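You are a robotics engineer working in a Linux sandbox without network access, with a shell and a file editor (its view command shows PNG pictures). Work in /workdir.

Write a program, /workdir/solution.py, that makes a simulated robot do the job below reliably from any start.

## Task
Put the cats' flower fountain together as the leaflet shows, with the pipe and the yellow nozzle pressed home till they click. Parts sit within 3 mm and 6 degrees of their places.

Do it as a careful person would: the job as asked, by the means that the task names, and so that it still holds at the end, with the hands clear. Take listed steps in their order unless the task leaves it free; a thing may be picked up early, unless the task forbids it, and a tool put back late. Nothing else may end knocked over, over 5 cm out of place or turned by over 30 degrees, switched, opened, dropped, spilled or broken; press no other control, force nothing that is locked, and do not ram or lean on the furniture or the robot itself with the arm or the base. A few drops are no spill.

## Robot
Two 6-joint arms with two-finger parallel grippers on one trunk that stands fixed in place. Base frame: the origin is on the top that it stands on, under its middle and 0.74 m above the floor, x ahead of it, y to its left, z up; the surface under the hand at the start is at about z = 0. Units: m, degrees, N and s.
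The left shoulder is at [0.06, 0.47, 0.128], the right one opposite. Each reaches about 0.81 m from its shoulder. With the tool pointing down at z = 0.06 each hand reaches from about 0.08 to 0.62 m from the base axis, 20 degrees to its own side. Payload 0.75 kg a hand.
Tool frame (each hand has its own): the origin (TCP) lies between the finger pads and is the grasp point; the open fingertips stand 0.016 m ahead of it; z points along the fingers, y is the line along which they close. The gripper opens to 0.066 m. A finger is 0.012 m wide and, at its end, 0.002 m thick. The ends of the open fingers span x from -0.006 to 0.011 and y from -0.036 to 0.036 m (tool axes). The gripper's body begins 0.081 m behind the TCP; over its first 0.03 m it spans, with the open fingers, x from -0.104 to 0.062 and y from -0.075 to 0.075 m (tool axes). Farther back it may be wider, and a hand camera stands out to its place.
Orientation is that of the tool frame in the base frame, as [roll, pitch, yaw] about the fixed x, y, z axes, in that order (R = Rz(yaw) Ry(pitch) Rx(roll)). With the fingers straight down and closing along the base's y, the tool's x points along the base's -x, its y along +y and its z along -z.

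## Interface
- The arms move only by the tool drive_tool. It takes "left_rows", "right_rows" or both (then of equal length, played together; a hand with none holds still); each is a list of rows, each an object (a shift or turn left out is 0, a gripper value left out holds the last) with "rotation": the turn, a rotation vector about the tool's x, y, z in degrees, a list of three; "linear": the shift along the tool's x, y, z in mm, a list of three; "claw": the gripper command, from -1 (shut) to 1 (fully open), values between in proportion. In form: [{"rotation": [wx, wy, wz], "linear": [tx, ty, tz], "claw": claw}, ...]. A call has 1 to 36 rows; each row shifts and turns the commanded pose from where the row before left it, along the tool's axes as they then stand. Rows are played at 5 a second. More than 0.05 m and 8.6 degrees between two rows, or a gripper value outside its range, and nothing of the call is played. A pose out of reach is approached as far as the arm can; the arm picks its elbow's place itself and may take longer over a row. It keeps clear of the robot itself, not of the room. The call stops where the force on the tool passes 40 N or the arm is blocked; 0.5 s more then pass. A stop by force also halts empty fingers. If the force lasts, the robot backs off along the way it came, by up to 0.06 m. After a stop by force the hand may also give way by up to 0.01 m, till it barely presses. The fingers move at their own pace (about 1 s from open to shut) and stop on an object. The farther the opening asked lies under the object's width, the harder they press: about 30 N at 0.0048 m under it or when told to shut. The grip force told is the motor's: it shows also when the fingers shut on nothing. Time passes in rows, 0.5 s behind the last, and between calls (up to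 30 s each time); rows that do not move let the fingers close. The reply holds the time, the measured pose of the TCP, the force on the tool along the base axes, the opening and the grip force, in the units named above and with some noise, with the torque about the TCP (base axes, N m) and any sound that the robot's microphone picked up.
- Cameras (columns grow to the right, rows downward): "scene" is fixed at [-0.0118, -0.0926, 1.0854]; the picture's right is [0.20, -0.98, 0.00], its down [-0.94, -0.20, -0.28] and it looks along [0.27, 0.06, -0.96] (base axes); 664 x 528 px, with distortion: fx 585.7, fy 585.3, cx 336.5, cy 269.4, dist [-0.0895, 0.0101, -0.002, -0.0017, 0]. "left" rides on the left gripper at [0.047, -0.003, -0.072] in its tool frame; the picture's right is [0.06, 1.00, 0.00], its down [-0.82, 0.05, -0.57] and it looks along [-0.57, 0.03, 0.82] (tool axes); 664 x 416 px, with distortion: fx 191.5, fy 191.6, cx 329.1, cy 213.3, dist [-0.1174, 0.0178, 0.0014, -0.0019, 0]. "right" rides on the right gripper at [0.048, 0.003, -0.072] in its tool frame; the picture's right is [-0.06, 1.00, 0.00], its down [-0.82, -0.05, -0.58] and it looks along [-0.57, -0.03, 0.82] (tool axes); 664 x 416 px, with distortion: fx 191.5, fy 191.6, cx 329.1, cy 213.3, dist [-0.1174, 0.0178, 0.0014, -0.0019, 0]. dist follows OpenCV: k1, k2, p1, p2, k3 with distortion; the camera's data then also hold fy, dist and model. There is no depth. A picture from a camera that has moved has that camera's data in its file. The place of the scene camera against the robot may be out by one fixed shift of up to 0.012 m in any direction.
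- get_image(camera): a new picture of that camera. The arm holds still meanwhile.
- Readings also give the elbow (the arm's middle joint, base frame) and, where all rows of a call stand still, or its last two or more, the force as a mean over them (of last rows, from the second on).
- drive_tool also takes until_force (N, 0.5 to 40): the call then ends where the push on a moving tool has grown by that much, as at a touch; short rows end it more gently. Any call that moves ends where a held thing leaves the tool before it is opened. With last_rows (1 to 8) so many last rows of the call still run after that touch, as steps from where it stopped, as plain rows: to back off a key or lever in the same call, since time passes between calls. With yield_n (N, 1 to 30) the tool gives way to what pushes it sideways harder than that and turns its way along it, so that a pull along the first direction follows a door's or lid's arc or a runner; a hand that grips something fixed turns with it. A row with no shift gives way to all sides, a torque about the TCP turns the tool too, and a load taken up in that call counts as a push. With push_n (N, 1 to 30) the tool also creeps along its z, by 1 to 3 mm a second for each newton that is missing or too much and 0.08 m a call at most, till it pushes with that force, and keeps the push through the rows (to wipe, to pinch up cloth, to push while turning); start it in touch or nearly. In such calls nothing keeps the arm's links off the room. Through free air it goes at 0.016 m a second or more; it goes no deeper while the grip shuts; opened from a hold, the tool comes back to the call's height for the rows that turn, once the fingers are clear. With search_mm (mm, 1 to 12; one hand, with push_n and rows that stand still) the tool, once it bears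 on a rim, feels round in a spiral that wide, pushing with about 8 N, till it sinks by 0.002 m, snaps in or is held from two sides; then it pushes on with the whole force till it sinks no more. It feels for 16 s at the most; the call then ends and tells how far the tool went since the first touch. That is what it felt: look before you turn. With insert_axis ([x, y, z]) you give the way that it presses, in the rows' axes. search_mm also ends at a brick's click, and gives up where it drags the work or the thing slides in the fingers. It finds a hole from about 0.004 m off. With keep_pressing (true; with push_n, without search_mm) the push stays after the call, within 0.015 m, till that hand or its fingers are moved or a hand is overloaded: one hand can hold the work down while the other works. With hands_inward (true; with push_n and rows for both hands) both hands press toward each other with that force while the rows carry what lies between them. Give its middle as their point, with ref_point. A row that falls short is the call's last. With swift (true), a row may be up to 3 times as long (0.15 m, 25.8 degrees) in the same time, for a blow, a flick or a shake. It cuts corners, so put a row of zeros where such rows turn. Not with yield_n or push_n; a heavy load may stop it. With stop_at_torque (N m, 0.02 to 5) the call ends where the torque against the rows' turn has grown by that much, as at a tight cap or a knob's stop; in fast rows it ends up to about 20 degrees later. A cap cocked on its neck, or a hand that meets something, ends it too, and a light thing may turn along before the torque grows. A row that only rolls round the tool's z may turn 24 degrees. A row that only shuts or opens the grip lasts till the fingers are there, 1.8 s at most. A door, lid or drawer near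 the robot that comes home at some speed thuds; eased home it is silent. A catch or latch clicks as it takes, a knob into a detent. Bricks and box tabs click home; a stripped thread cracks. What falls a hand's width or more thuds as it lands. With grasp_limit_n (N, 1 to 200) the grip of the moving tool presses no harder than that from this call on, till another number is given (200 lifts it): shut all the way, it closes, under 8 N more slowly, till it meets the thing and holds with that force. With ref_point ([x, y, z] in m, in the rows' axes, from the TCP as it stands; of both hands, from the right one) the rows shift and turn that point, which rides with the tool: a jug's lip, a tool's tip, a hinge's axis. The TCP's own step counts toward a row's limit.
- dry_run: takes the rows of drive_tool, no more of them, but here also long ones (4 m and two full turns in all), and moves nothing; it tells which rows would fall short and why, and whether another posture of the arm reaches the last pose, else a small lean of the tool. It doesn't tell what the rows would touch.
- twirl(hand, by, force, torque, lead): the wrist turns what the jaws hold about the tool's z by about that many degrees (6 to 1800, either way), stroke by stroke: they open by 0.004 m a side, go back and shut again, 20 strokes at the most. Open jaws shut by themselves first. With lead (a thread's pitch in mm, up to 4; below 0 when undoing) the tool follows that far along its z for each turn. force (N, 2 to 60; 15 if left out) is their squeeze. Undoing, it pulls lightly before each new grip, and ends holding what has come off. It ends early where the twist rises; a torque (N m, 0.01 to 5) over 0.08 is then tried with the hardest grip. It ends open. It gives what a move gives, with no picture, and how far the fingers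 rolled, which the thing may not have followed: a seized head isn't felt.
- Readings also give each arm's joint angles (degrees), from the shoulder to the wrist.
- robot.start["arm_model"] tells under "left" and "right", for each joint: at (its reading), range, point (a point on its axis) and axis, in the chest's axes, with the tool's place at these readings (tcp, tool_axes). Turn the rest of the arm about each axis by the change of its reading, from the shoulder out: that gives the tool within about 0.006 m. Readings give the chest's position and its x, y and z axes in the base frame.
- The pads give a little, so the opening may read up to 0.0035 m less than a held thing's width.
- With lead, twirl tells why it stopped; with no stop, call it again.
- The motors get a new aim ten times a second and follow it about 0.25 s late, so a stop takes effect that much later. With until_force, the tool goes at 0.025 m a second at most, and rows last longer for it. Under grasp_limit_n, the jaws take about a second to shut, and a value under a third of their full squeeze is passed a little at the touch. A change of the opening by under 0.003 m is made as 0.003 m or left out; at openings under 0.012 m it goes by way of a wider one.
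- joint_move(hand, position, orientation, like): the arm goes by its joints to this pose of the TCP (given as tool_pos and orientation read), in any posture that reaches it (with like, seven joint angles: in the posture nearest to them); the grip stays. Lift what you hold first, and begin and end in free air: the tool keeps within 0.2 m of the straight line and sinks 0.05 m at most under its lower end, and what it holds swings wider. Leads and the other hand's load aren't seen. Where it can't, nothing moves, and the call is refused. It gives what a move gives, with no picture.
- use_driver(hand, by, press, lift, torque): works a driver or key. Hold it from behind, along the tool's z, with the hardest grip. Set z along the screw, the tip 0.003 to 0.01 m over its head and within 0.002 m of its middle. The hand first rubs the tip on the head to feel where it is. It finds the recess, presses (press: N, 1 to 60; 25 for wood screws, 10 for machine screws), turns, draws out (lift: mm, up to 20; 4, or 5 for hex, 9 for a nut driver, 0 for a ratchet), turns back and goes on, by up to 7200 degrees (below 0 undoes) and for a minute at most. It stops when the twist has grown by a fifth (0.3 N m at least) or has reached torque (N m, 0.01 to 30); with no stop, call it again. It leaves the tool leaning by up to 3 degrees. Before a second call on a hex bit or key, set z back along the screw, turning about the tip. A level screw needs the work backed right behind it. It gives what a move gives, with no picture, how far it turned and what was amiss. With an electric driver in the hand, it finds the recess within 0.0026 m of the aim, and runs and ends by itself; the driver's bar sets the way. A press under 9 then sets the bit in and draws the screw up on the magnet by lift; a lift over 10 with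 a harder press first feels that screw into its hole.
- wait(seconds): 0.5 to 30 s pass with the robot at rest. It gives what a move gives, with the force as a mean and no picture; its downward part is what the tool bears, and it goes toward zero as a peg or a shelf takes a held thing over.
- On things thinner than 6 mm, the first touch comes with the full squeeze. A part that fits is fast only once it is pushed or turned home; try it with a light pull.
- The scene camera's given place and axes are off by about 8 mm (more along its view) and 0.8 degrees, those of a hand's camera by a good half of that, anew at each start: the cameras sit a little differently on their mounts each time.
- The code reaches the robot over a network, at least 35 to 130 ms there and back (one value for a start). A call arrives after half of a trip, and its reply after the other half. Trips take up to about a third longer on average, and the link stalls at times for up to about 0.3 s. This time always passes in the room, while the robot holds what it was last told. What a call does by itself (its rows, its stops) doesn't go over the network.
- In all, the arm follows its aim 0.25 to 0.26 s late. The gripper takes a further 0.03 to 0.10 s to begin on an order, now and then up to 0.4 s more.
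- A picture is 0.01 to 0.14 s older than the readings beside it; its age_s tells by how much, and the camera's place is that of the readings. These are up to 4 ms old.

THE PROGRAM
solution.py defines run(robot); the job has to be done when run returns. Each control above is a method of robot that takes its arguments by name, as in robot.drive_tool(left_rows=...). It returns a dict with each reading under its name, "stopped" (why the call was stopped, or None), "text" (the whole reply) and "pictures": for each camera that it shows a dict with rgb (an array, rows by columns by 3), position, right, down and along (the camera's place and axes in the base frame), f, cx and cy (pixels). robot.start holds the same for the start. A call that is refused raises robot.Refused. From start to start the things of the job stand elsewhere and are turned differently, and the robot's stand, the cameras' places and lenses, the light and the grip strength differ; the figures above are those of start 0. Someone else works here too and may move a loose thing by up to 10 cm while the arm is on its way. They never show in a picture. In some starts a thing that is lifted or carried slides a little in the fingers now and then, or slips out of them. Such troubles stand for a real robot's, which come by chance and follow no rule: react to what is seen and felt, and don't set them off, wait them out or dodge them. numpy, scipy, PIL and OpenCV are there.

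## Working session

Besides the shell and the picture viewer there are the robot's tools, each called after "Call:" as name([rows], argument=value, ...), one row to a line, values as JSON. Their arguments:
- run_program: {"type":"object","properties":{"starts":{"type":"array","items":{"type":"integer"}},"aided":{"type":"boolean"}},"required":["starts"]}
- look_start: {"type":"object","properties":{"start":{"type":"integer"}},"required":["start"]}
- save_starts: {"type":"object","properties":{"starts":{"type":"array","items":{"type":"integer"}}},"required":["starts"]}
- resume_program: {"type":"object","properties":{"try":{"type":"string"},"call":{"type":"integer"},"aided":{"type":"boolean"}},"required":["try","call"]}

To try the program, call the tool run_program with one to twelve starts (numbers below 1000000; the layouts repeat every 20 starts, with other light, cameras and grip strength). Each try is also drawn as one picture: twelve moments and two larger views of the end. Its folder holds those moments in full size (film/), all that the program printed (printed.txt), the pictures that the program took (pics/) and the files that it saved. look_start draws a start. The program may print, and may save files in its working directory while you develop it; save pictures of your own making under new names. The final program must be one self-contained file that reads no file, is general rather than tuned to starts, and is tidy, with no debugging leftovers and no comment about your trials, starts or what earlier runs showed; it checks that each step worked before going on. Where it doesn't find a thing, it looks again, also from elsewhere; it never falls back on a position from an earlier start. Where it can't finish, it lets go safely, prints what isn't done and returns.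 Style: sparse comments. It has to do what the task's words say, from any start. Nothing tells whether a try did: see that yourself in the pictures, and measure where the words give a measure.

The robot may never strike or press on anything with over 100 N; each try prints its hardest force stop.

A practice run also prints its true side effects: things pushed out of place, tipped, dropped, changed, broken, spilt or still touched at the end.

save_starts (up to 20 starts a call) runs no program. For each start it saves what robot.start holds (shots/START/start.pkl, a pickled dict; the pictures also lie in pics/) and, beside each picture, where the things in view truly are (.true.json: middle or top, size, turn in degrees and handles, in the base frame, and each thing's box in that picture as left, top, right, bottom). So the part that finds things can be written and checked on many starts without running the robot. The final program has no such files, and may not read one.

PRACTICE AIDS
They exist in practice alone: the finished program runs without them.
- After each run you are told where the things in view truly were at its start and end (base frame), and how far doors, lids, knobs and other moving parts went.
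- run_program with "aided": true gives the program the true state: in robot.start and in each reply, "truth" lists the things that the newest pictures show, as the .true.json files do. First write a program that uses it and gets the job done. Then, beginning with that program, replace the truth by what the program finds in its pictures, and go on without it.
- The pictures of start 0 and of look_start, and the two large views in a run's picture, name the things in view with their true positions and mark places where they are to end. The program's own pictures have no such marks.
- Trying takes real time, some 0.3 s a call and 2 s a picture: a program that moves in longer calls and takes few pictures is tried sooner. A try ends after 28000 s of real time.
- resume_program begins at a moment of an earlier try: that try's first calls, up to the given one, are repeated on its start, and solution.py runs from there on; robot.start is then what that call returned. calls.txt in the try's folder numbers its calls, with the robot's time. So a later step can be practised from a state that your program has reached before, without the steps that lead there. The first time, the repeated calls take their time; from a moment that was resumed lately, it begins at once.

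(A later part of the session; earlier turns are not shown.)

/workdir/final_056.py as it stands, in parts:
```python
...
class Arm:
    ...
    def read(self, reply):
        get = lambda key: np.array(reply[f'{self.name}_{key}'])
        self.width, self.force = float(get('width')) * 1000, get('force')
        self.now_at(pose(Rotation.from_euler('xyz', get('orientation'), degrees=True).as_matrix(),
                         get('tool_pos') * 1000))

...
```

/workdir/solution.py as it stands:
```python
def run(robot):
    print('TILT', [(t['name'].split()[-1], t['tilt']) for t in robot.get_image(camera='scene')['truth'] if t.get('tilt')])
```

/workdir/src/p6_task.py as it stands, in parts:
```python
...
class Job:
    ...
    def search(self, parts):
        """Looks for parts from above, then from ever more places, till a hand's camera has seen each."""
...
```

Call:
resume_program(try="056_start333", call=485, aided=true)

```text
start 333: the program ran to its end; ended at 797 s after 1 calls; force stops 0; side effects: none; picture: runs/060_start333/film.png
truly, at the start (base frame, m): fountain basin middle [0.346, -0.062, 0.043], turned 172.0 degrees; fountain pump middle [0.265, 0.303, 0.026], turned -92.0 degrees; intake sponge middle [0.263, 0.237, 0.02], turned -92.0 degrees; filter holder middle [0.395, -0.39, 0.019], turned -94.0 degrees; carbon filter middle [0.267, -0.313, 0.017], turned -4.0 degrees; carbon filter middle [0.258, -0.448, 0.017], turned -4.0 degrees; fountain cover middle [0.396, 0.234, 0.019], turned -92.0 degrees; fountain flower middle [0.262, 0.109, 0.014], turned -92.0 degrees; riser pipe middle [0.26, 0.177, 0.054], turned -92.0 degrees; yellow nozzle middle [0.362, 0.095, 0.014], turned -92.0 degrees; flower fountain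 tray middle [0.346, 0.208, 0.013], turned -92.0 degrees; green shorts middle [0.365, 0.512, 0.036], its own corners (two of the hem, then the upper outer ends) [[0.404, 0.56, 0.005], [0.294, 0.54, 0.005], [0.277, 0.563, 0.03], [0.407, 0.603, 0.009]], the middle of its top edge [0.279, 0.52, 0.049], 19% lying open; clothes basket middle [0.355, 0.51, 0.043], turned -90.0 degrees; flower fountain leaflet middle [0.628, -0.084, 0.133], turned -90.0 degrees; flower fountain tray middle [0.35, -0.387, 0.008], turned -94.0 degrees
truly, at the end (base frame, m): fountain basin middle [0.346, -0.062, 0.043], turned 172.0 degrees; fountain pump middle [0.338, -0.061, 0.027], turned 172.0 degrees; intake sponge middle [0.3, -0.056, 0.021], turned 172.0 degrees; filter holder middle [0.346, -0.061, 0.068], turned -8.0 degrees; carbon filter middle [0.401, -0.068, 0.07], turned 172.0 degrees; carbon filter middle [0.29, -0.053, 0.07], turned -8.0 degrees; fountain cover middle [0.346, -0.062, 0.093], turned -8.0 degrees; fountain flower middle [0.346, -0.062, 0.116], turned -8.0 degrees; riser pipe middle [0.346, -0.062, 0.085], turned 3.0 degrees; yellow nozzle middle [0.346, -0.062, 0.135], turned -58.0 degrees; green shorts middle [0.365, 0.512, 0.036], its own corners (two of the hem, then the upper outer ends) [[0.404, 0.56, 0.005], [0.294, 0.54, 0.005], [0.277, 0.563, 0.03], [0.407, 0.603, 0.009]], the middle of its top edge [0.279, 0.52, 0.049], 19% lying open; clothes basket middle [0.355, 0.51, 0.043], turned -90.0 degrees; flower fountain tray middle [0.35, -0.387, 0.008], turned -94.0 degrees; flower fountain tray middle [0.346, 0.208, 0.013], turned -92.0 degrees
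TILT [('nozzle', 1)]
```

Call:
resume_program(try="056_start334", call=529, aided=true)

```text
start 334: the program ran to its end; ended at 908 s after 1 calls; force stops 0; side effects: none; picture: runs/061_start334/film.png
truly, at the start (base frame, m): fountain basin middle [0.4, -0.072, 0.043], turned -179.0 degrees; fountain pump middle [0.247, 0.338, 0.026], turned -87.0 degrees; intake sponge middle [0.251, 0.271, 0.02], turned -87.0 degrees; filter holder middle [0.396, -0.354, 0.019], turned -97.0 degrees; carbon filter middle [0.272, -0.27, 0.017], turned -7.0 degrees; carbon filter middle [0.255, -0.405, 0.017], turned -7.0 degrees; fountain cover middle [0.383, 0.281, 0.019], turned -87.0 degrees; fountain flower middle [0.262, 0.144, 0.014], turned -87.0 degrees; riser pipe middle [0.254, 0.211, 0.054], turned -87.0 degrees; yellow nozzle middle [0.363, 0.139, 0.014], turned -87.0 degrees; flower fountain tray middle [0.337, 0.25, 0.013], turned -87.0 degrees; flower fountain tray middle [0.351, -0.348, 0.008], turned -97.0 degrees; flower fountain leaflet middle [0.625, -0.04, 0.133], turned -90.0 degrees; green shorts middle [0.365, 0.562, 0.036], its own corners (two of the hem, then the upper outer ends) [[0.404, 0.61, 0.005], [0.294, 0.59, 0.005], [0.277, 0.613, 0.03], [0.407, 0.653, 0.009]], the middle of its top edge [0.279, 0.57, 0.049], 19% lying open; clothes basket middle [0.355, 0.56, 0.043], turned -90.0 degrees
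truly, at the end (base frame, m): fountain basin middle [0.4, -0.073, 0.043], turned -179.0 degrees; fountain pump middle [0.392, -0.074, 0.027], turned -179.0 degrees; intake sponge middle [0.354, -0.073, 0.021], turned 1.0 degrees; filter holder middle [0.4, -0.073, 0.068], turned 1.0 degrees; carbon filter middle [0.343, -0.074, 0.07], turned 1.0 degrees; carbon filter middle [0.456, -0.071, 0.07], turned -179.0 degrees; fountain cover middle [0.4, -0.072, 0.093], turned -179.0 degrees; fountain flower middle [0.4, -0.073, 0.116], turned -179.0 degrees; riser pipe middle [0.4, -0.073, 0.085], turned 153.0 degrees; yellow nozzle middle [0.4, -0.073, 0.135], turned -22.0 degrees; green shorts middle [0.365, 0.562, 0.036], its own corners (two of the hem, then the upper outer ends) [[0.404, 0.61, 0.005], [0.294, 0.59, 0.005], [0.277, 0.613, 0.03], [0.407, 0.653, 0.009]], the middle of its top edge [0.279, 0.57, 0.049], 19% lying open; clothes basket middle [0.355, 0.56, 0.043], turned -90.0 degrees; flower fountain tray middle [0.351, -0.348, 0.008], turned -97.0 degrees; flower fountain tray middle [0.337, 0.25, 0.013], turned -87.0 degrees
TILT [('nozzle', 1)]
```

Call:
resume_program(try="056_start335", call=514, aided=true)

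```text
start 335: the program ran to its end; ended at 824 s after 1 calls; force stops 0; side effects: none; picture: runs/062_start335/film.png
truly, at the start (base frame, m): fountain basin middle [0.37, -0.1, 0.043], turned 3.0 degrees; fountain pump middle [0.262, 0.274, 0.026], turned -90.0 degrees; intake sponge middle [0.262, 0.207, 0.02], turned -90.0 degrees; filter holder middle [0.394, -0.381, 0.019], turned -91.0 degrees; carbon filter middle [0.263, -0.31, 0.017], turned -1.0 degrees; carbon filter middle [0.26, -0.446, 0.017], turned -1.0 degrees; fountain cover middle [0.395, 0.21, 0.019], turned -90.0 degrees; fountain flower middle [0.267, 0.08, 0.014], turned -90.0 degrees; riser pipe middle [0.262, 0.147, 0.054], turned -90.0 degrees; yellow nozzle middle [0.367, 0.07, 0.014], turned -90.0 degrees; flower fountain tray middle [0.347, 0.182, 0.013], turned -90.0 degrees; green shorts middle [0.365, 0.462, 0.036], its own corners (two of the hem, then the upper outer ends) [[0.404, 0.51, 0.005], [0.294, 0.49, 0.005], [0.277, 0.513, 0.03], [0.407, 0.553, 0.009]], the middle of its top edge [0.279, 0.47, 0.049], 19% lying open; clothes basket middle [0.355, 0.46, 0.043], turned -90.0 degrees; flower fountain leaflet middle [0.619, -0.168, 0.133], turned -91.0 degrees; flower fountain tray middle [0.349, -0.38, 0.008], turned -91.0 degrees
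truly, at the end (base frame, m): fountain basin middle [0.37, -0.1, 0.043], turned 3.0 degrees; fountain pump middle [0.378, -0.099, 0.027], turned 3.0 degrees; intake sponge middle [0.416, -0.097, 0.021], turned -177.0 degrees; filter holder middle [0.37, -0.099, 0.068], turned 3.0 degrees; carbon filter middle [0.426, -0.096, 0.07], turned 3.0 degrees; carbon filter middle [0.314, -0.102, 0.07], turned 3.0 degrees; fountain cover middle [0.37, -0.099, 0.093], turned -177.0 degrees; fountain flower middle [0.37, -0.1, 0.116], turned -117.0 degrees; riser pipe middle [0.37, -0.1, 0.085], turned 160.0 degrees; yellow nozzle middle [0.37, -0.1, 0.135], turned -49.0 degrees; green shorts middle [0.365, 0.462, 0.036], its own corners (two of the hem, then the upper outer ends) [[0.404, 0.51, 0.005], [0.294, 0.49, 0.005], [0.277, 0.513, 0.03], [0.407, 0.553, 0.009]], the middle of its top edge [0.279, 0.47, 0.049], 19% lying open; clothes basket middle [0.355, 0.46, 0.043], turned -90.0 degrees; flower fountain tray middle [0.349, -0.38, 0.008], turned -91.0 degrees; flower fountain tray middle [0.347, 0.182, 0.013], turned -90.0 degrees
TILT []
```

Call:
resume_program(try="056_start336", call=488, aided=true)

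```text
start 336: the program ran to its end; ended at 825 s after 1 calls; force stops 0; side effects: none; picture: runs/063_start336/film.png
truly, at the start (base frame, m): fountain basin middle [0.339, -0.035, 0.043], turned -170.0 degrees; fountain pump middle [0.268, 0.366, 0.026], turned -88.0 degrees; intake sponge middle [0.27, 0.299, 0.02], turned -88.0 degrees; filter holder middle [0.402, -0.3, 0.019], turned -91.0 degrees; carbon filter middle [0.27, -0.23, 0.017], turned -1.0 degrees; carbon filter middle [0.268, -0.366, 0.017], turned -1.0 degrees; fountain cover middle [0.403, 0.308, 0.019], turned -88.0 degrees; fountain flower middle [0.28, 0.173, 0.014], turned -88.0 degrees; riser pipe middle [0.272, 0.24, 0.054], turned -88.0 degrees; yellow nozzle middle [0.38, 0.167, 0.014], turned -88.0 degrees; flower fountain tray middle [0.356, 0.278, 0.013], turned -88.0 degrees; green shorts middle [0.365, 0.562, 0.036], its own corners (two of the hem, then the upper outer ends) [[0.404, 0.61, 0.005], [0.294, 0.59, 0.005], [0.277, 0.613, 0.03], [0.407, 0.653, 0.009]], the middle of its top edge [0.279, 0.57, 0.049], 19% lying open; flower fountain leaflet middle [0.625, -0.04, 0.133], turned -90.0 degrees; clothes basket middle [0.355, 0.56, 0.043], turned -90.0 degrees; flower fountain tray middle [0.357, -0.299, 0.008], turned -91.0 degrees
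truly, at the end (base frame, m): fountain basin middle [0.339, -0.035, 0.043], turned -170.0 degrees; fountain pump middle [0.331, -0.036, 0.027], turned -170.0 degrees; intake sponge middle [0.294, -0.042, 0.021], turned -170.0 degrees; filter holder middle [0.34, -0.035, 0.068], turned 9.0 degrees; carbon filter middle [0.395, -0.026, 0.07], turned 9.0 degrees; carbon filter middle [0.285, -0.044, 0.07], turned 9.0 degrees; fountain cover middle [0.34, -0.035, 0.093], turned -171.0 degrees; fountain flower middle [0.339, -0.035, 0.116], turned -52.0 degrees; riser pipe middle [0.339, -0.035, 0.085], turned -148.0 degrees; yellow nozzle middle [0.339, -0.035, 0.135], turned -27.0 degrees; green shorts middle [0.365, 0.562, 0.036], its own corners (two of the hem, then the upper outer ends) [[0.404, 0.61, 0.005], [0.294, 0.59, 0.005], [0.277, 0.613, 0.03], [0.407, 0.653, 0.009]], the middle of its top edge [0.279, 0.57, 0.049], 19% lying open; clothes basket middle [0.355, 0.56, 0.043], turned -90.0 degrees; flower fountain tray middle [0.357, -0.299, 0.008], turned -91.0 degrees; flower fountain tray middle [0.356, 0.278, 0.013], turned -88.0 degrees
TILT [('nozzle', 1)]
```

Call:
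resume_program(try="056_start337", call=482, aided=true)

```text
start 337: the program ran to its end; ended at 808 s after 1 calls; force stops 0; side effects: none; picture: runs/064_start337/film.png
truly, at the start (base frame, m): fountain basin middle [0.403, -0.041, 0.043], turned 172.0 degrees; fountain pump middle [0.27, 0.307, 0.026], turned -90.0 degrees; intake sponge middle [0.27, 0.24, 0.02], turned -90.0 degrees; filter holder middle [0.392, -0.326, 0.019], turned -87.0 degrees; carbon filter middle [0.255, -0.266, 0.017], turned 3.0 degrees; carbon filter middle [0.263, -0.401, 0.017], turned 3.0 degrees; fountain cover middle [0.403, 0.243, 0.019], turned -90.0 degrees; fountain flower middle [0.275, 0.113, 0.014], turned -90.0 degrees; riser pipe middle [0.27, 0.18, 0.054], turned -90.0 degrees; yellow nozzle middle [0.375, 0.103, 0.014], turned -90.0 degrees; flower fountain tray middle [0.355, 0.215, 0.013], turned -90.0 degrees; flower fountain leaflet middle [0.625, -0.09, 0.133], turned -90.0 degrees; flower fountain tray middle [0.347, -0.328, 0.008], turned -87.0 degrees; green shorts middle [0.364, 0.512, 0.036], its own corners (two of the hem, then the upper outer ends) [[0.404, 0.56, 0.005], [0.294, 0.541, 0.005], [0.277, 0.563, 0.03], [0.407, 0.603, 0.009]], the middle of its top edge [0.279, 0.52, 0.049], 19% lying open; clothes basket middle [0.355, 0.51, 0.043], turned -90.0 degrees
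truly, at the end (base frame, m): fountain basin middle [0.403, -0.041, 0.043], turned 172.0 degrees; fountain pump middle [0.395, -0.041, 0.027], turned 172.0 degrees; intake sponge middle [0.357, -0.035, 0.021], turned 172.0 degrees; filter holder middle [0.403, -0.041, 0.068], turned -8.0 degrees; carbon filter middle [0.459, -0.048, 0.07], turned -8.0 degrees; carbon filter middle [0.348, -0.034, 0.07], turned 172.0 degrees; fountain cover middle [0.403, -0.041, 0.093], turned -8.0 degrees; fountain flower middle [0.403, -0.042, 0.116], turned -9.0 degrees; riser pipe middle [0.403, -0.042, 0.085], turned 23.0 degrees; yellow nozzle middle [0.403, -0.042, 0.135], turned -50.0 degrees; green shorts middle [0.364, 0.512, 0.036], its own corners (two of the hem, then the upper outer ends) [[0.404, 0.56, 0.005], [0.294, 0.541, 0.005], [0.277, 0.563, 0.03], [0.407, 0.603, 0.009]], the middle of its top edge [0.279, 0.52, 0.049], 19% lying open; clothes basket middle [0.355, 0.51, 0.043], turned -90.0 degrees; flower fountain tray middle [0.347, -0.328, 0.008], turned -87.0 degrees; flower fountain tray middle [0.355, 0.215, 0.013], turned -90.0 degrees
TILT []
```

Call:
resume_program(try="056_start338", call=486, aided=true)

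```text
start 338: the program ran to its end; ended at 821 s after 1 calls; force stops 0; side effects: none; picture: runs/065_start338/film.png
truly, at the start (base frame, m): fountain basin middle [0.367, -0.108, 0.043], turned -20.0 degrees; fountain pump middle [0.272, 0.282, 0.026], turned -92.0 degrees; intake sponge middle [0.269, 0.215, 0.02], turned -92.0 degrees; filter holder middle [0.391, -0.432, 0.019], turned -82.0 degrees; carbon filter middle [0.249, -0.383, 0.017], turned 8.0 degrees; carbon filter middle [0.268, -0.517, 0.017], turned 8.0 degrees; fountain cover middle [0.402, 0.213, 0.019], turned -92.0 degrees; fountain flower middle [0.268, 0.088, 0.014], turned -92.0 degrees; riser pipe middle [0.266, 0.155, 0.054], turned -92.0 degrees; yellow nozzle middle [0.368, 0.074, 0.014], turned -92.0 degrees; flower fountain tray middle [0.353, 0.187, 0.013], turned -92.0 degrees; flower fountain leaflet middle [0.625, -0.09, 0.133], turned -90.0 degrees; flower fountain tray middle [0.346, -0.438, 0.008], turned -82.0 degrees; green shorts middle [0.365, 0.512, 0.036], its own corners (two of the hem, then the upper outer ends) [[0.404, 0.56, 0.005], [0.294, 0.54, 0.005], [0.277, 0.563, 0.03], [0.407, 0.603, 0.009]], the middle of its top edge [0.279, 0.52, 0.049], 19% lying open; clothes basket middle [0.355, 0.51, 0.043], turned -90.0 degrees
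truly, at the end (base frame, m): fountain basin middle [0.367, -0.108, 0.043], turned -20.0 degrees; fountain pump middle [0.375, -0.111, 0.027], turned -20.0 degrees; intake sponge middle [0.411, -0.123, 0.021], turned 160.0 degrees; filter holder middle [0.368, -0.107, 0.068], turned -20.0 degrees; carbon filter middle [0.421, -0.126, 0.07], turned -20.0 degrees; carbon filter middle [0.315, -0.088, 0.07], turned 160.0 degrees; fountain cover middle [0.367, -0.108, 0.093], turned 160.0 degrees; fountain flower middle [0.367, -0.108, 0.116], turned -140.0 degrees; riser pipe middle [0.368, -0.108, 0.085], turned -63.0 degrees; yellow nozzle middle [0.368, -0.108, 0.135], turned -40.0 degrees; green shorts middle [0.365, 0.512, 0.036], its own corners (two of the hem, then the upper outer ends) [[0.404, 0.56, 0.005], [0.294, 0.54, 0.005], [0.277, 0.563, 0.03], [0.407, 0.603, 0.009]], the middle of its top edge [0.279, 0.52, 0.049], 19% lying open; clothes basket middle [0.355, 0.51, 0.043], turned -90.0 degrees; flower fountain tray middle [0.346, -0.438, 0.008], turned -82.0 degrees; flower fountain tray middle [0.353, 0.186, 0.013], turned -92.0 degrees
TILT [('nozzle', 1)]
```

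Call:
resume_program(try="056_start339", call=440, aided=true)

```text
start 339: the program ran to its end; ended at 721 s after 1 calls; force stops 0; side effects: none; picture: runs/066_start339/film.png
truly, at the start (base frame, m): fountain basin middle [0.3, -0.031, 0.043], turned 29.0 degrees; fountain pump middle [0.27, 0.357, 0.026], turned -90.0 degrees; intake sponge middle [0.27, 0.29, 0.02], turned -90.0 degrees; filter holder middle [0.4, -0.345, 0.019], turned -90.0 degrees; carbon filter middle [0.267, -0.277, 0.017], turned 0.0 degrees; carbon filter middle [0.267, -0.413, 0.017], turned 0.0 degrees; fountain cover middle [0.403, 0.293, 0.019], turned -90.0 degrees; fountain flower middle [0.275, 0.163, 0.014], turned -90.0 degrees; riser pipe middle [0.27, 0.23, 0.054], turned -90.0 degrees; yellow nozzle middle [0.375, 0.153, 0.014], turned -90.0 degrees; flower fountain tray middle [0.355, 0.265, 0.013], turned -90.0 degrees; flower fountain leaflet middle [0.618, -0.072, 0.133], turned -91.0 degrees; flower fountain tray middle [0.355, -0.345, 0.008], turned -90.0 degrees; green shorts middle [0.365, 0.562, 0.036], its own corners (two of the hem, then the upper outer ends) [[0.404, 0.61, 0.005], [0.294, 0.59, 0.005], [0.277, 0.613, 0.03], [0.407, 0.653, 0.009]], the middle of its top edge [0.279, 0.57, 0.049], 19% lying open; clothes basket middle [0.355, 0.56, 0.043], turned -90.0 degrees
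truly, at the end (base frame, m): fountain basin middle [0.3, -0.031, 0.043], turned 29.0 degrees; fountain pump middle [0.306, -0.026, 0.027], turned 29.0 degrees; intake sponge middle [0.34, -0.009, 0.021], turned 29.0 degrees; filter holder middle [0.3, -0.03, 0.068], turned 29.0 degrees; carbon filter middle [0.349, -0.002, 0.07], turned -151.0 degrees; carbon filter middle [0.251, -0.057, 0.07], turned 29.0 degrees; fountain cover middle [0.299, -0.03, 0.093], turned -151.0 degrees; fountain flower middle [0.299, -0.03, 0.116], turned -90.0 degrees; riser pipe middle [0.299, -0.03, 0.085], turned -114.0 degrees; yellow nozzle middle [0.299, -0.03, 0.135], turned -26.0 degrees; green shorts middle [0.365, 0.562, 0.036], its own corners (two of the hem, then the upper outer ends) [[0.404, 0.61, 0.005], [0.294, 0.59, 0.005], [0.277, 0.613, 0.03], [0.407, 0.653, 0.009]], the middle of its top edge [0.279, 0.57, 0.049], 19% lying open; clothes basket middle [0.355, 0.56, 0.043], turned -90.0 degrees; flower fountain tray middle [0.355, -0.345, 0.008], turned -90.0 degrees; flower fountain tray middle [0.355, 0.265, 0.013], turned -90.0 degrees
TILT []
```

```bash
cd /workdir && cp final_056.py solution.py && cmp solution.py final_056.py && python3 -c "import ast;ast.parse(open('solution.py').read());print('parses')" && echo '--- suspicious words' && grep -nE "open\(|imread|imwrite|pickle|truth|np\.load|np\.save|json|import os|DEBUG|TODO|log\(" solution.py; echo '--- prints'; grep -n "print(" solution.py; echo '--- imports'; grep -nE "^(import|from) " solution.py; echo '--- comments'; grep -n "#" solution.py; python3 -m pyflakes solution.py 2>&1 | head
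```

```text
parses
--- suspicious words
326:    log = np.log(rgb.clip(0) + 10)
951:            blur = 1.6 ** round(np.log(np.clip(min(stray / (3 + 2 * k), extent / 4), 1, 7)) / np.log(1.6))
1073:        blur = 1.6 ** round(np.log(np.clip(shape.size / pixel / 16, 1.6, 4)) / np.log(1.6))
--- prints
1760:            print(f'The {part.name} has clicked in aslant.')
1869:                print(f'Trouble with the {part.name}: {trouble}.')
1893:        print(f'Stopped: {trouble}. Not in place:', ', '.join(part.name for part in job.steps if part not in job.done))
1895:        print('The fountain is put together.')
--- imports
6:import contextlib
7:import functools
8:import itertools
10:import cv2
11:import numpy as np
12:from scipy.spatial.distance import cdist
13:from scipy.spatial.transform import Rotation
--- comments
25:# ---------------------------------------------------------------- geometry
107:# ---------------------------------------------------------------- shapes
109:# Log colour as (red - green, blue - green, green), and how far each may stray.
313:# ---------------------------------------------------------------- pictures
315:# Brightness and two colour differences; those count double, since shadows hardly change them.
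464:            # Points closer together than a few pixels don't err independently.
474:                # Blur moves all edges of one kind outward or inward a little.
490:# ---------------------------------------------------------------- estimation
570:    # How far a part may have gone unnoticed, by its state; if held, in the tool's axes.
605:# ---------------------------------------------------------------- arms
786:            # Near its own body the robot holds the hand back without a word.
860:# ---------------------------------------------------------------- looking
1124:# ---------------------------------------------------------------- planning
1130:# The parts that click home, and how far above their places they may bear before that.
1133:# Heights of the grip on the part, the best first, and its width by the hand's yaw.
1144:# The robot's trunk and shoulders, and the room behind the work, where the leaflet stands.
1158:        # Leaning fingers keep the short nozzle upright under a push.
1199:                # Other people's things may stand beyond it.
1284:        # The pipe is never stood on the table, where it would topple.
1337:# ---------------------------------------------------------------- the job
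1339:# A part's place in the basin, and how far above it the part meets what guides it.
1376:    # Moving and looking
1482:            # It may have knocked its neighbours away.
1500:    # Taking
1576:            # It still hangs at the fingertips.
1598:    # Putting
1716:            # It may have slid up in the fingers.
1800:    # Checking
1847:            # A grip keeps the part upright; fingertips on its top can push harder.
python3.13: No module named pyflakes
```

```bash
cd /workdir && ls runs/056_start330 && for s in 330 331 332 333 334 335 336 337 338 339; do echo "== $s: $(cat runs/056_start$s/printed.txt | tr '\n' '|')"; done; head -5 runs/056_start330/calls.txt; grep -ciE "click|thud" runs/056_start33*/calls.txt
```

```text
calls.txt
film
film.png
pics
printed.txt
solution.py
== 330: The fountain is put together.|
== 331: Trouble with the pump: the pump is not where it was.|The fountain is put together.|
== 332: Trouble with the sponge: the sponge is not where it was.|The fountain is put together.|
== 333: The fountain is put together.|
== 334: The fountain is put together.|
== 335: The fountain is put together.|
== 336: The fountain is put together.|
== 337: The fountain is put together.|
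== 338: The fountain is put together.|
== 339: The fountain is put together.|
1 0.1 s get_image
2 0.4 s get_image
3 3.0 s drive_tool
4 7.2 s drive_tool
5 7.3 s get_image
runs/056_start330/calls.txt:0
runs/056_start331/calls.txt:0
runs/056_start332/calls.txt:0
runs/056_start333/calls.txt:0
runs/056_start334/calls.txt:0
runs/056_start335/calls.txt:0
runs/056_start336/calls.txt:0
runs/056_start337/calls.txt:0
runs/056_start338/calls.txt:0
runs/056_start339/calls.txt:0
```

```bash
cd /workdir && cmp solution.py runs/056_start330/solution.py && echo "identical to the tried program"; python3 - <<'E'
import ast,re,collections
src=open('solution.py').read(); t=ast.parse(src)
words=collections.Counter(re.findall(r'[A-Za-z_]\w*',src))
names=[n.name for n in ast.walk(t) if isinstance(n,(ast.FunctionDef,ast.ClassDef))]
for n in t.body:
    if isinstance(n,ast.Assign):
        names+=[x.id for tg in n.targets for x in ast.walk(tg) if isinstance(x,ast.Name)]
print('unused:',[n for n in names if words[n]<2 and not n.startswith('__')])
docs=[ast.get_docstring(n) for n in ast.walk(t) if isinstance(n,(ast.Module,ast.FunctionDef,ast.ClassDef)) and ast.get_docstring(n)]
print(len(docs),'docstrings; mentioning trials:',[d for d in docs if re.search(r'\b(trial|trials|earlier run|practice|aided|start \d|starts)\b',d)])
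E
sed -n 1,24p solution.py; sed -n 1738,1896p solution.py
```

```text
identical to the tried program
unused: ['run']
80 docstrings; mentioning trials: []
"""Puts the flower fountain together: pump, sponge, pipe, holder, filters, cover, flower, nozzle.

Lengths are in mm. One Kalman filter holds the arms' errors, the cameras' mounts and the parts'
poses; it is fed by fitting the parts' edges in the pictures.
"""
import contextlib
import functools
import itertools

import cv2
import numpy as np
from scipy.spatial.distance import cdist
from scipy.spatial.transform import Rotation

DEG = np.pi / 180
X, Y, Z = np.eye(3)
ONE = np.eye(4)
norm = np.linalg.norm


class Trouble(Exception):
    """A step that didn't work."""


        """Presses a part home with the shut fingers on its top."""
        arm, touch = self.planner.presser(part)
        part.shunned.append((arm, touch.T))
        self.rest(self.other(arm))
        self.go(arm, shift(z=45) @ part.world @ touch.T)
        if not self.eyes.look(arm.camera, part, self.basin).seen:
            self.adrift = True
            raise Trouble('the basin is not where it was')
        for height in (25, 12):
            self.check(arm, arm.slide(shift(z=height) @ part.world @ touch.T))
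            self.eyes.look(arm.camera, part)
        arm.grip(0)
        arm.settle(shift(z=4) @ part.world @ touch.T, 1, touch.pad, 4)
        arm.slide(shift(z=-1) @ part.world @ touch.T, 1.5, touching=True)
        arm.press(part.world @ touch.T, lambda: self.clicked(part))
        arm.slide(shift(z=30) @ arm.tool.world, 6)
        arm.grip(40)
        part.loosen(spread(0.5, 2.5, 70 / part.shape.size, 1))
        picture = self.eyes.look(arm.camera, part)
        if not self.clicked(part):
            self.shown_seated(part, [picture])
        elif tilt_of(part.world) > 6:
            print(f'The {part.name} has clicked in aslant.')

    def clicked(self, part):
        return part.name in CLICKING and self.clicks > (part is not self.pipe)

    def release(self, arm, parent):
        part, opening = arm.load, arm.load.grasp.opening
        arm.relax()
        arm.load = None
        part.attach(parent)
        part.loosen(spread(0.7, 1, 1, 1.5))
        part.state, part.shape = 'put', SHAPES[part.name]
        for _ in range(3):
            arm.grip(opening)
            if arm.width > opening - 4:
                break
            arm.grip(part.grasp.width + 1)
            arm.slide(shift(z=4) @ arm.tool.world, 2)
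        arm.slide(shift(z=30) @ arm.tool.world, 6)
        part.loosen(spread(0.5, 0.7, 0.7, 1))
        pictures = [self.eyes.look(arm.camera, part)]
        self.rise(arm)
        pictures.append(self.eyes.look(arm.camera, part))
        if part is self.pump and tilt_of(part.world) < 10 and self.eyes.turned(pictures[-1], part) > 10:
            part.move(turn(Z, 180))
        return pictures

    def set_down(self, part, arm, place):
        self.rest(self.other(arm))
        self.go(arm, self.planner.above(part, place, inv(part.T)))
        self.inspect(arm, [arm.camera])
        arm.slide(shift(z=8) @ place @ inv(part.T), 12)
        for height in (3, -2):
            if arm.force[2] < 12:
                arm.slide(shift(z=height) @ place @ inv(part.T), 2, touching=True)
        self.check_grip(arm)
        self.release(arm, None)
        part.flatten()
        part.state = 'loose'

    # Checking

    def astray(self, part):
        T, period = inv(self.seat(part)) @ part.world, part.shape.period
        return (norm(T[:2, 3]) > 3.5 or not -4.5 < T[2, 3] < 2.2 or tilt_of(T) > (2.2 if part.shape.size > 60 else 4.5)
                or bool(period) and abs(wrap(yaw_of(T), period)) > 4.5)

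    def shown_seated(self, part, pictures):
        """Whether the pictures show the part in its place; in doubt, more are taken."""
        for slant in (25, 45):
            if any(picture.sure(part) for picture in pictures) and not self.astray(part):
                break
            pictures = pictures + [self.view(part.middle, slant, part, self.basin)]
        if not any(part in picture.seen for picture in pictures):
            self.lose(part)
        return part.known and not self.astray(part)

    def seated(self, part, pictures):
        """Whether the part is home, by its click if it has one; if so, that is added to the belief."""
        if not (self.clicked(part) if part.name in CLICKING else self.shown_seated(part, pictures)):
            return False
        T = shift(*(inv(self.basin.world) @ self.seat(part))[:3, 3]) @ turn(Z, yaw_of(part.T))
        sigma = spread(1.3, 0.4, 1 if part.name in CLICKING else 0.4, 1e3)
        if not part.known or self.astray(part):
            part.reset(self.basin, T, spread(1.3, 1, 1.5, 1))
        self.belief.constrain(part, self.basin, T, np.diag(sigma ** -2))
        part.state, part.known = 'seated', True
        return True

    def advance(self, part):
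        """Takes the part one step nearer to its place; True once it sits there."""
        for arm in self.arms:
            self.check_grip(arm)
        if self.clicked(part):
            for arm in self.arms:
                if arm.load:
                    self.release(arm, self.basin)
            return self.seated(part, [])
        if self.adrift:
            self.find_fountain()
        if not part.known:
            self.recover(part)
            for other in self.steps:
                with contextlib.suppress(Trouble):
                    if not other.known:
                        self.recover(other)
        if self.wedged(part):
            # A grip keeps the part upright; fingertips on its top can push harder.
            (self.push if part.pressed_again else self.press_again)(part)
            return False
        if part.state != 'held':
            self.fetch(part)
        seat = self.seat(part)
        arm, _, place, home = self.planner.plan(part, seat)
        if not home:
            self.set_down(part, arm, place)
            return False
        part.turned = yaw_of(place) - yaw_of(seat)
        if self.seated(part, self.put(part, arm)):
            return True
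        part.shunned.append((arm, part.grasp.T))
        return False

    def install(self, part):
        for _ in range(18):
            try:
                if self.advance(part):
                    return self.done.append(part)
            except Trouble as trouble:
                print(f'Trouble with the {part.name}: {trouble}.')
        raise Trouble(f'the {part.name} would not go into its place')

    def work(self):
        self.survey()
        for part in self.steps:
            self.install(part)

    def withdraw(self):
        """Puts back what a hand still holds, and takes both hands away."""
        for arm in self.arms * 2:
            with contextlib.suppress(Trouble, self.robot.Refused):
                if arm.load:
                    self.set_down(arm.load, arm, arm.load.origin)
        for arm in self.arms * 2:
            with contextlib.suppress(Trouble, self.robot.Refused):
                self.rest(arm)


def run(robot):
    job = Job(robot)
    try:
        job.work()
    except Exception as trouble:
        print(f'Stopped: {trouble}. Not in place:', ', '.join(part.name for part in job.steps if part not in job.done))
    else:
        print('The fountain is put together.')
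    job.withdraw()
```

View /workdir/runs/056_start334/film.png

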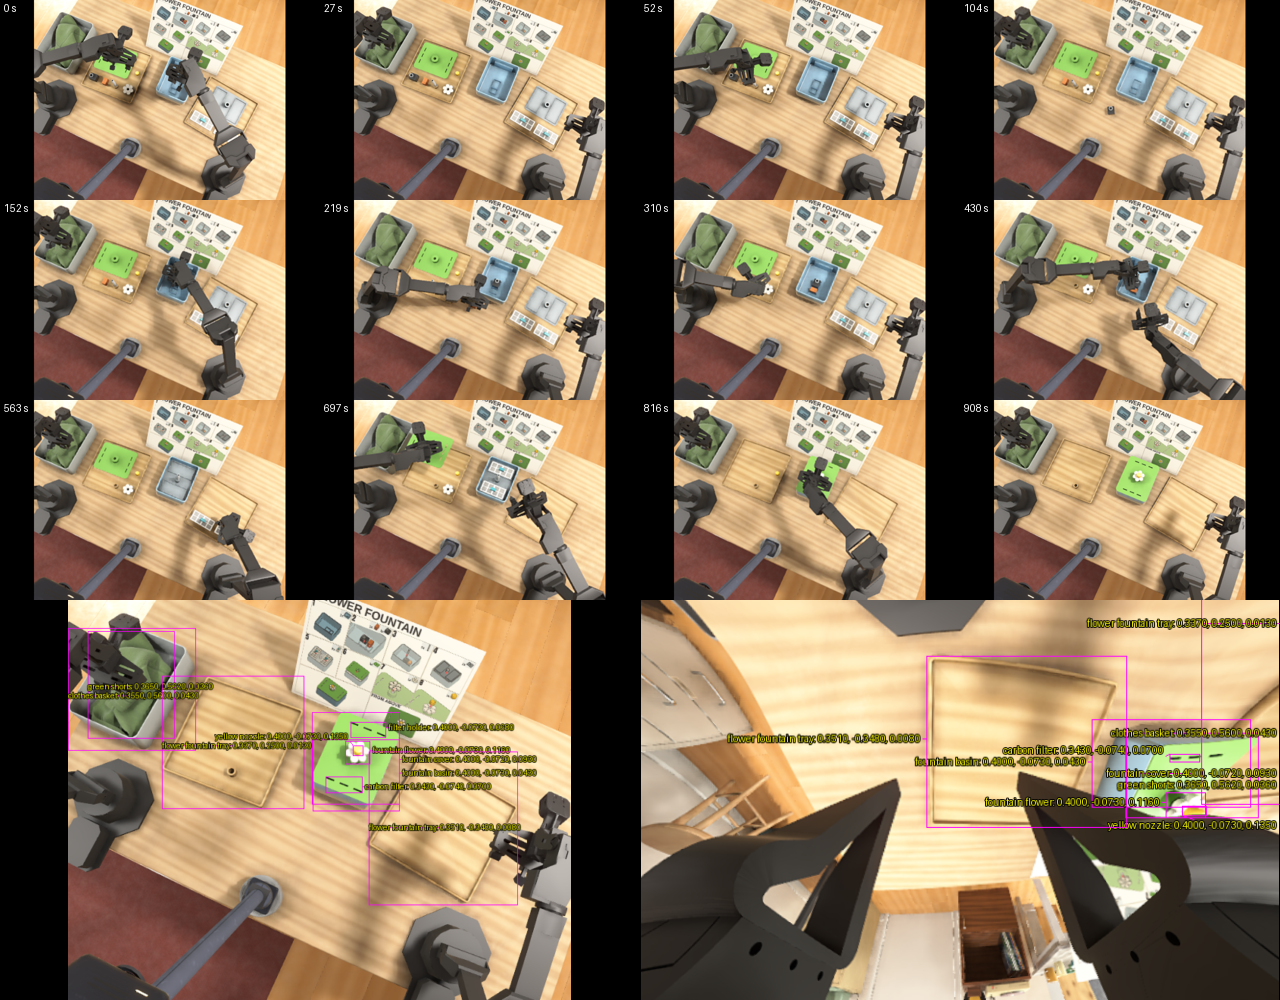

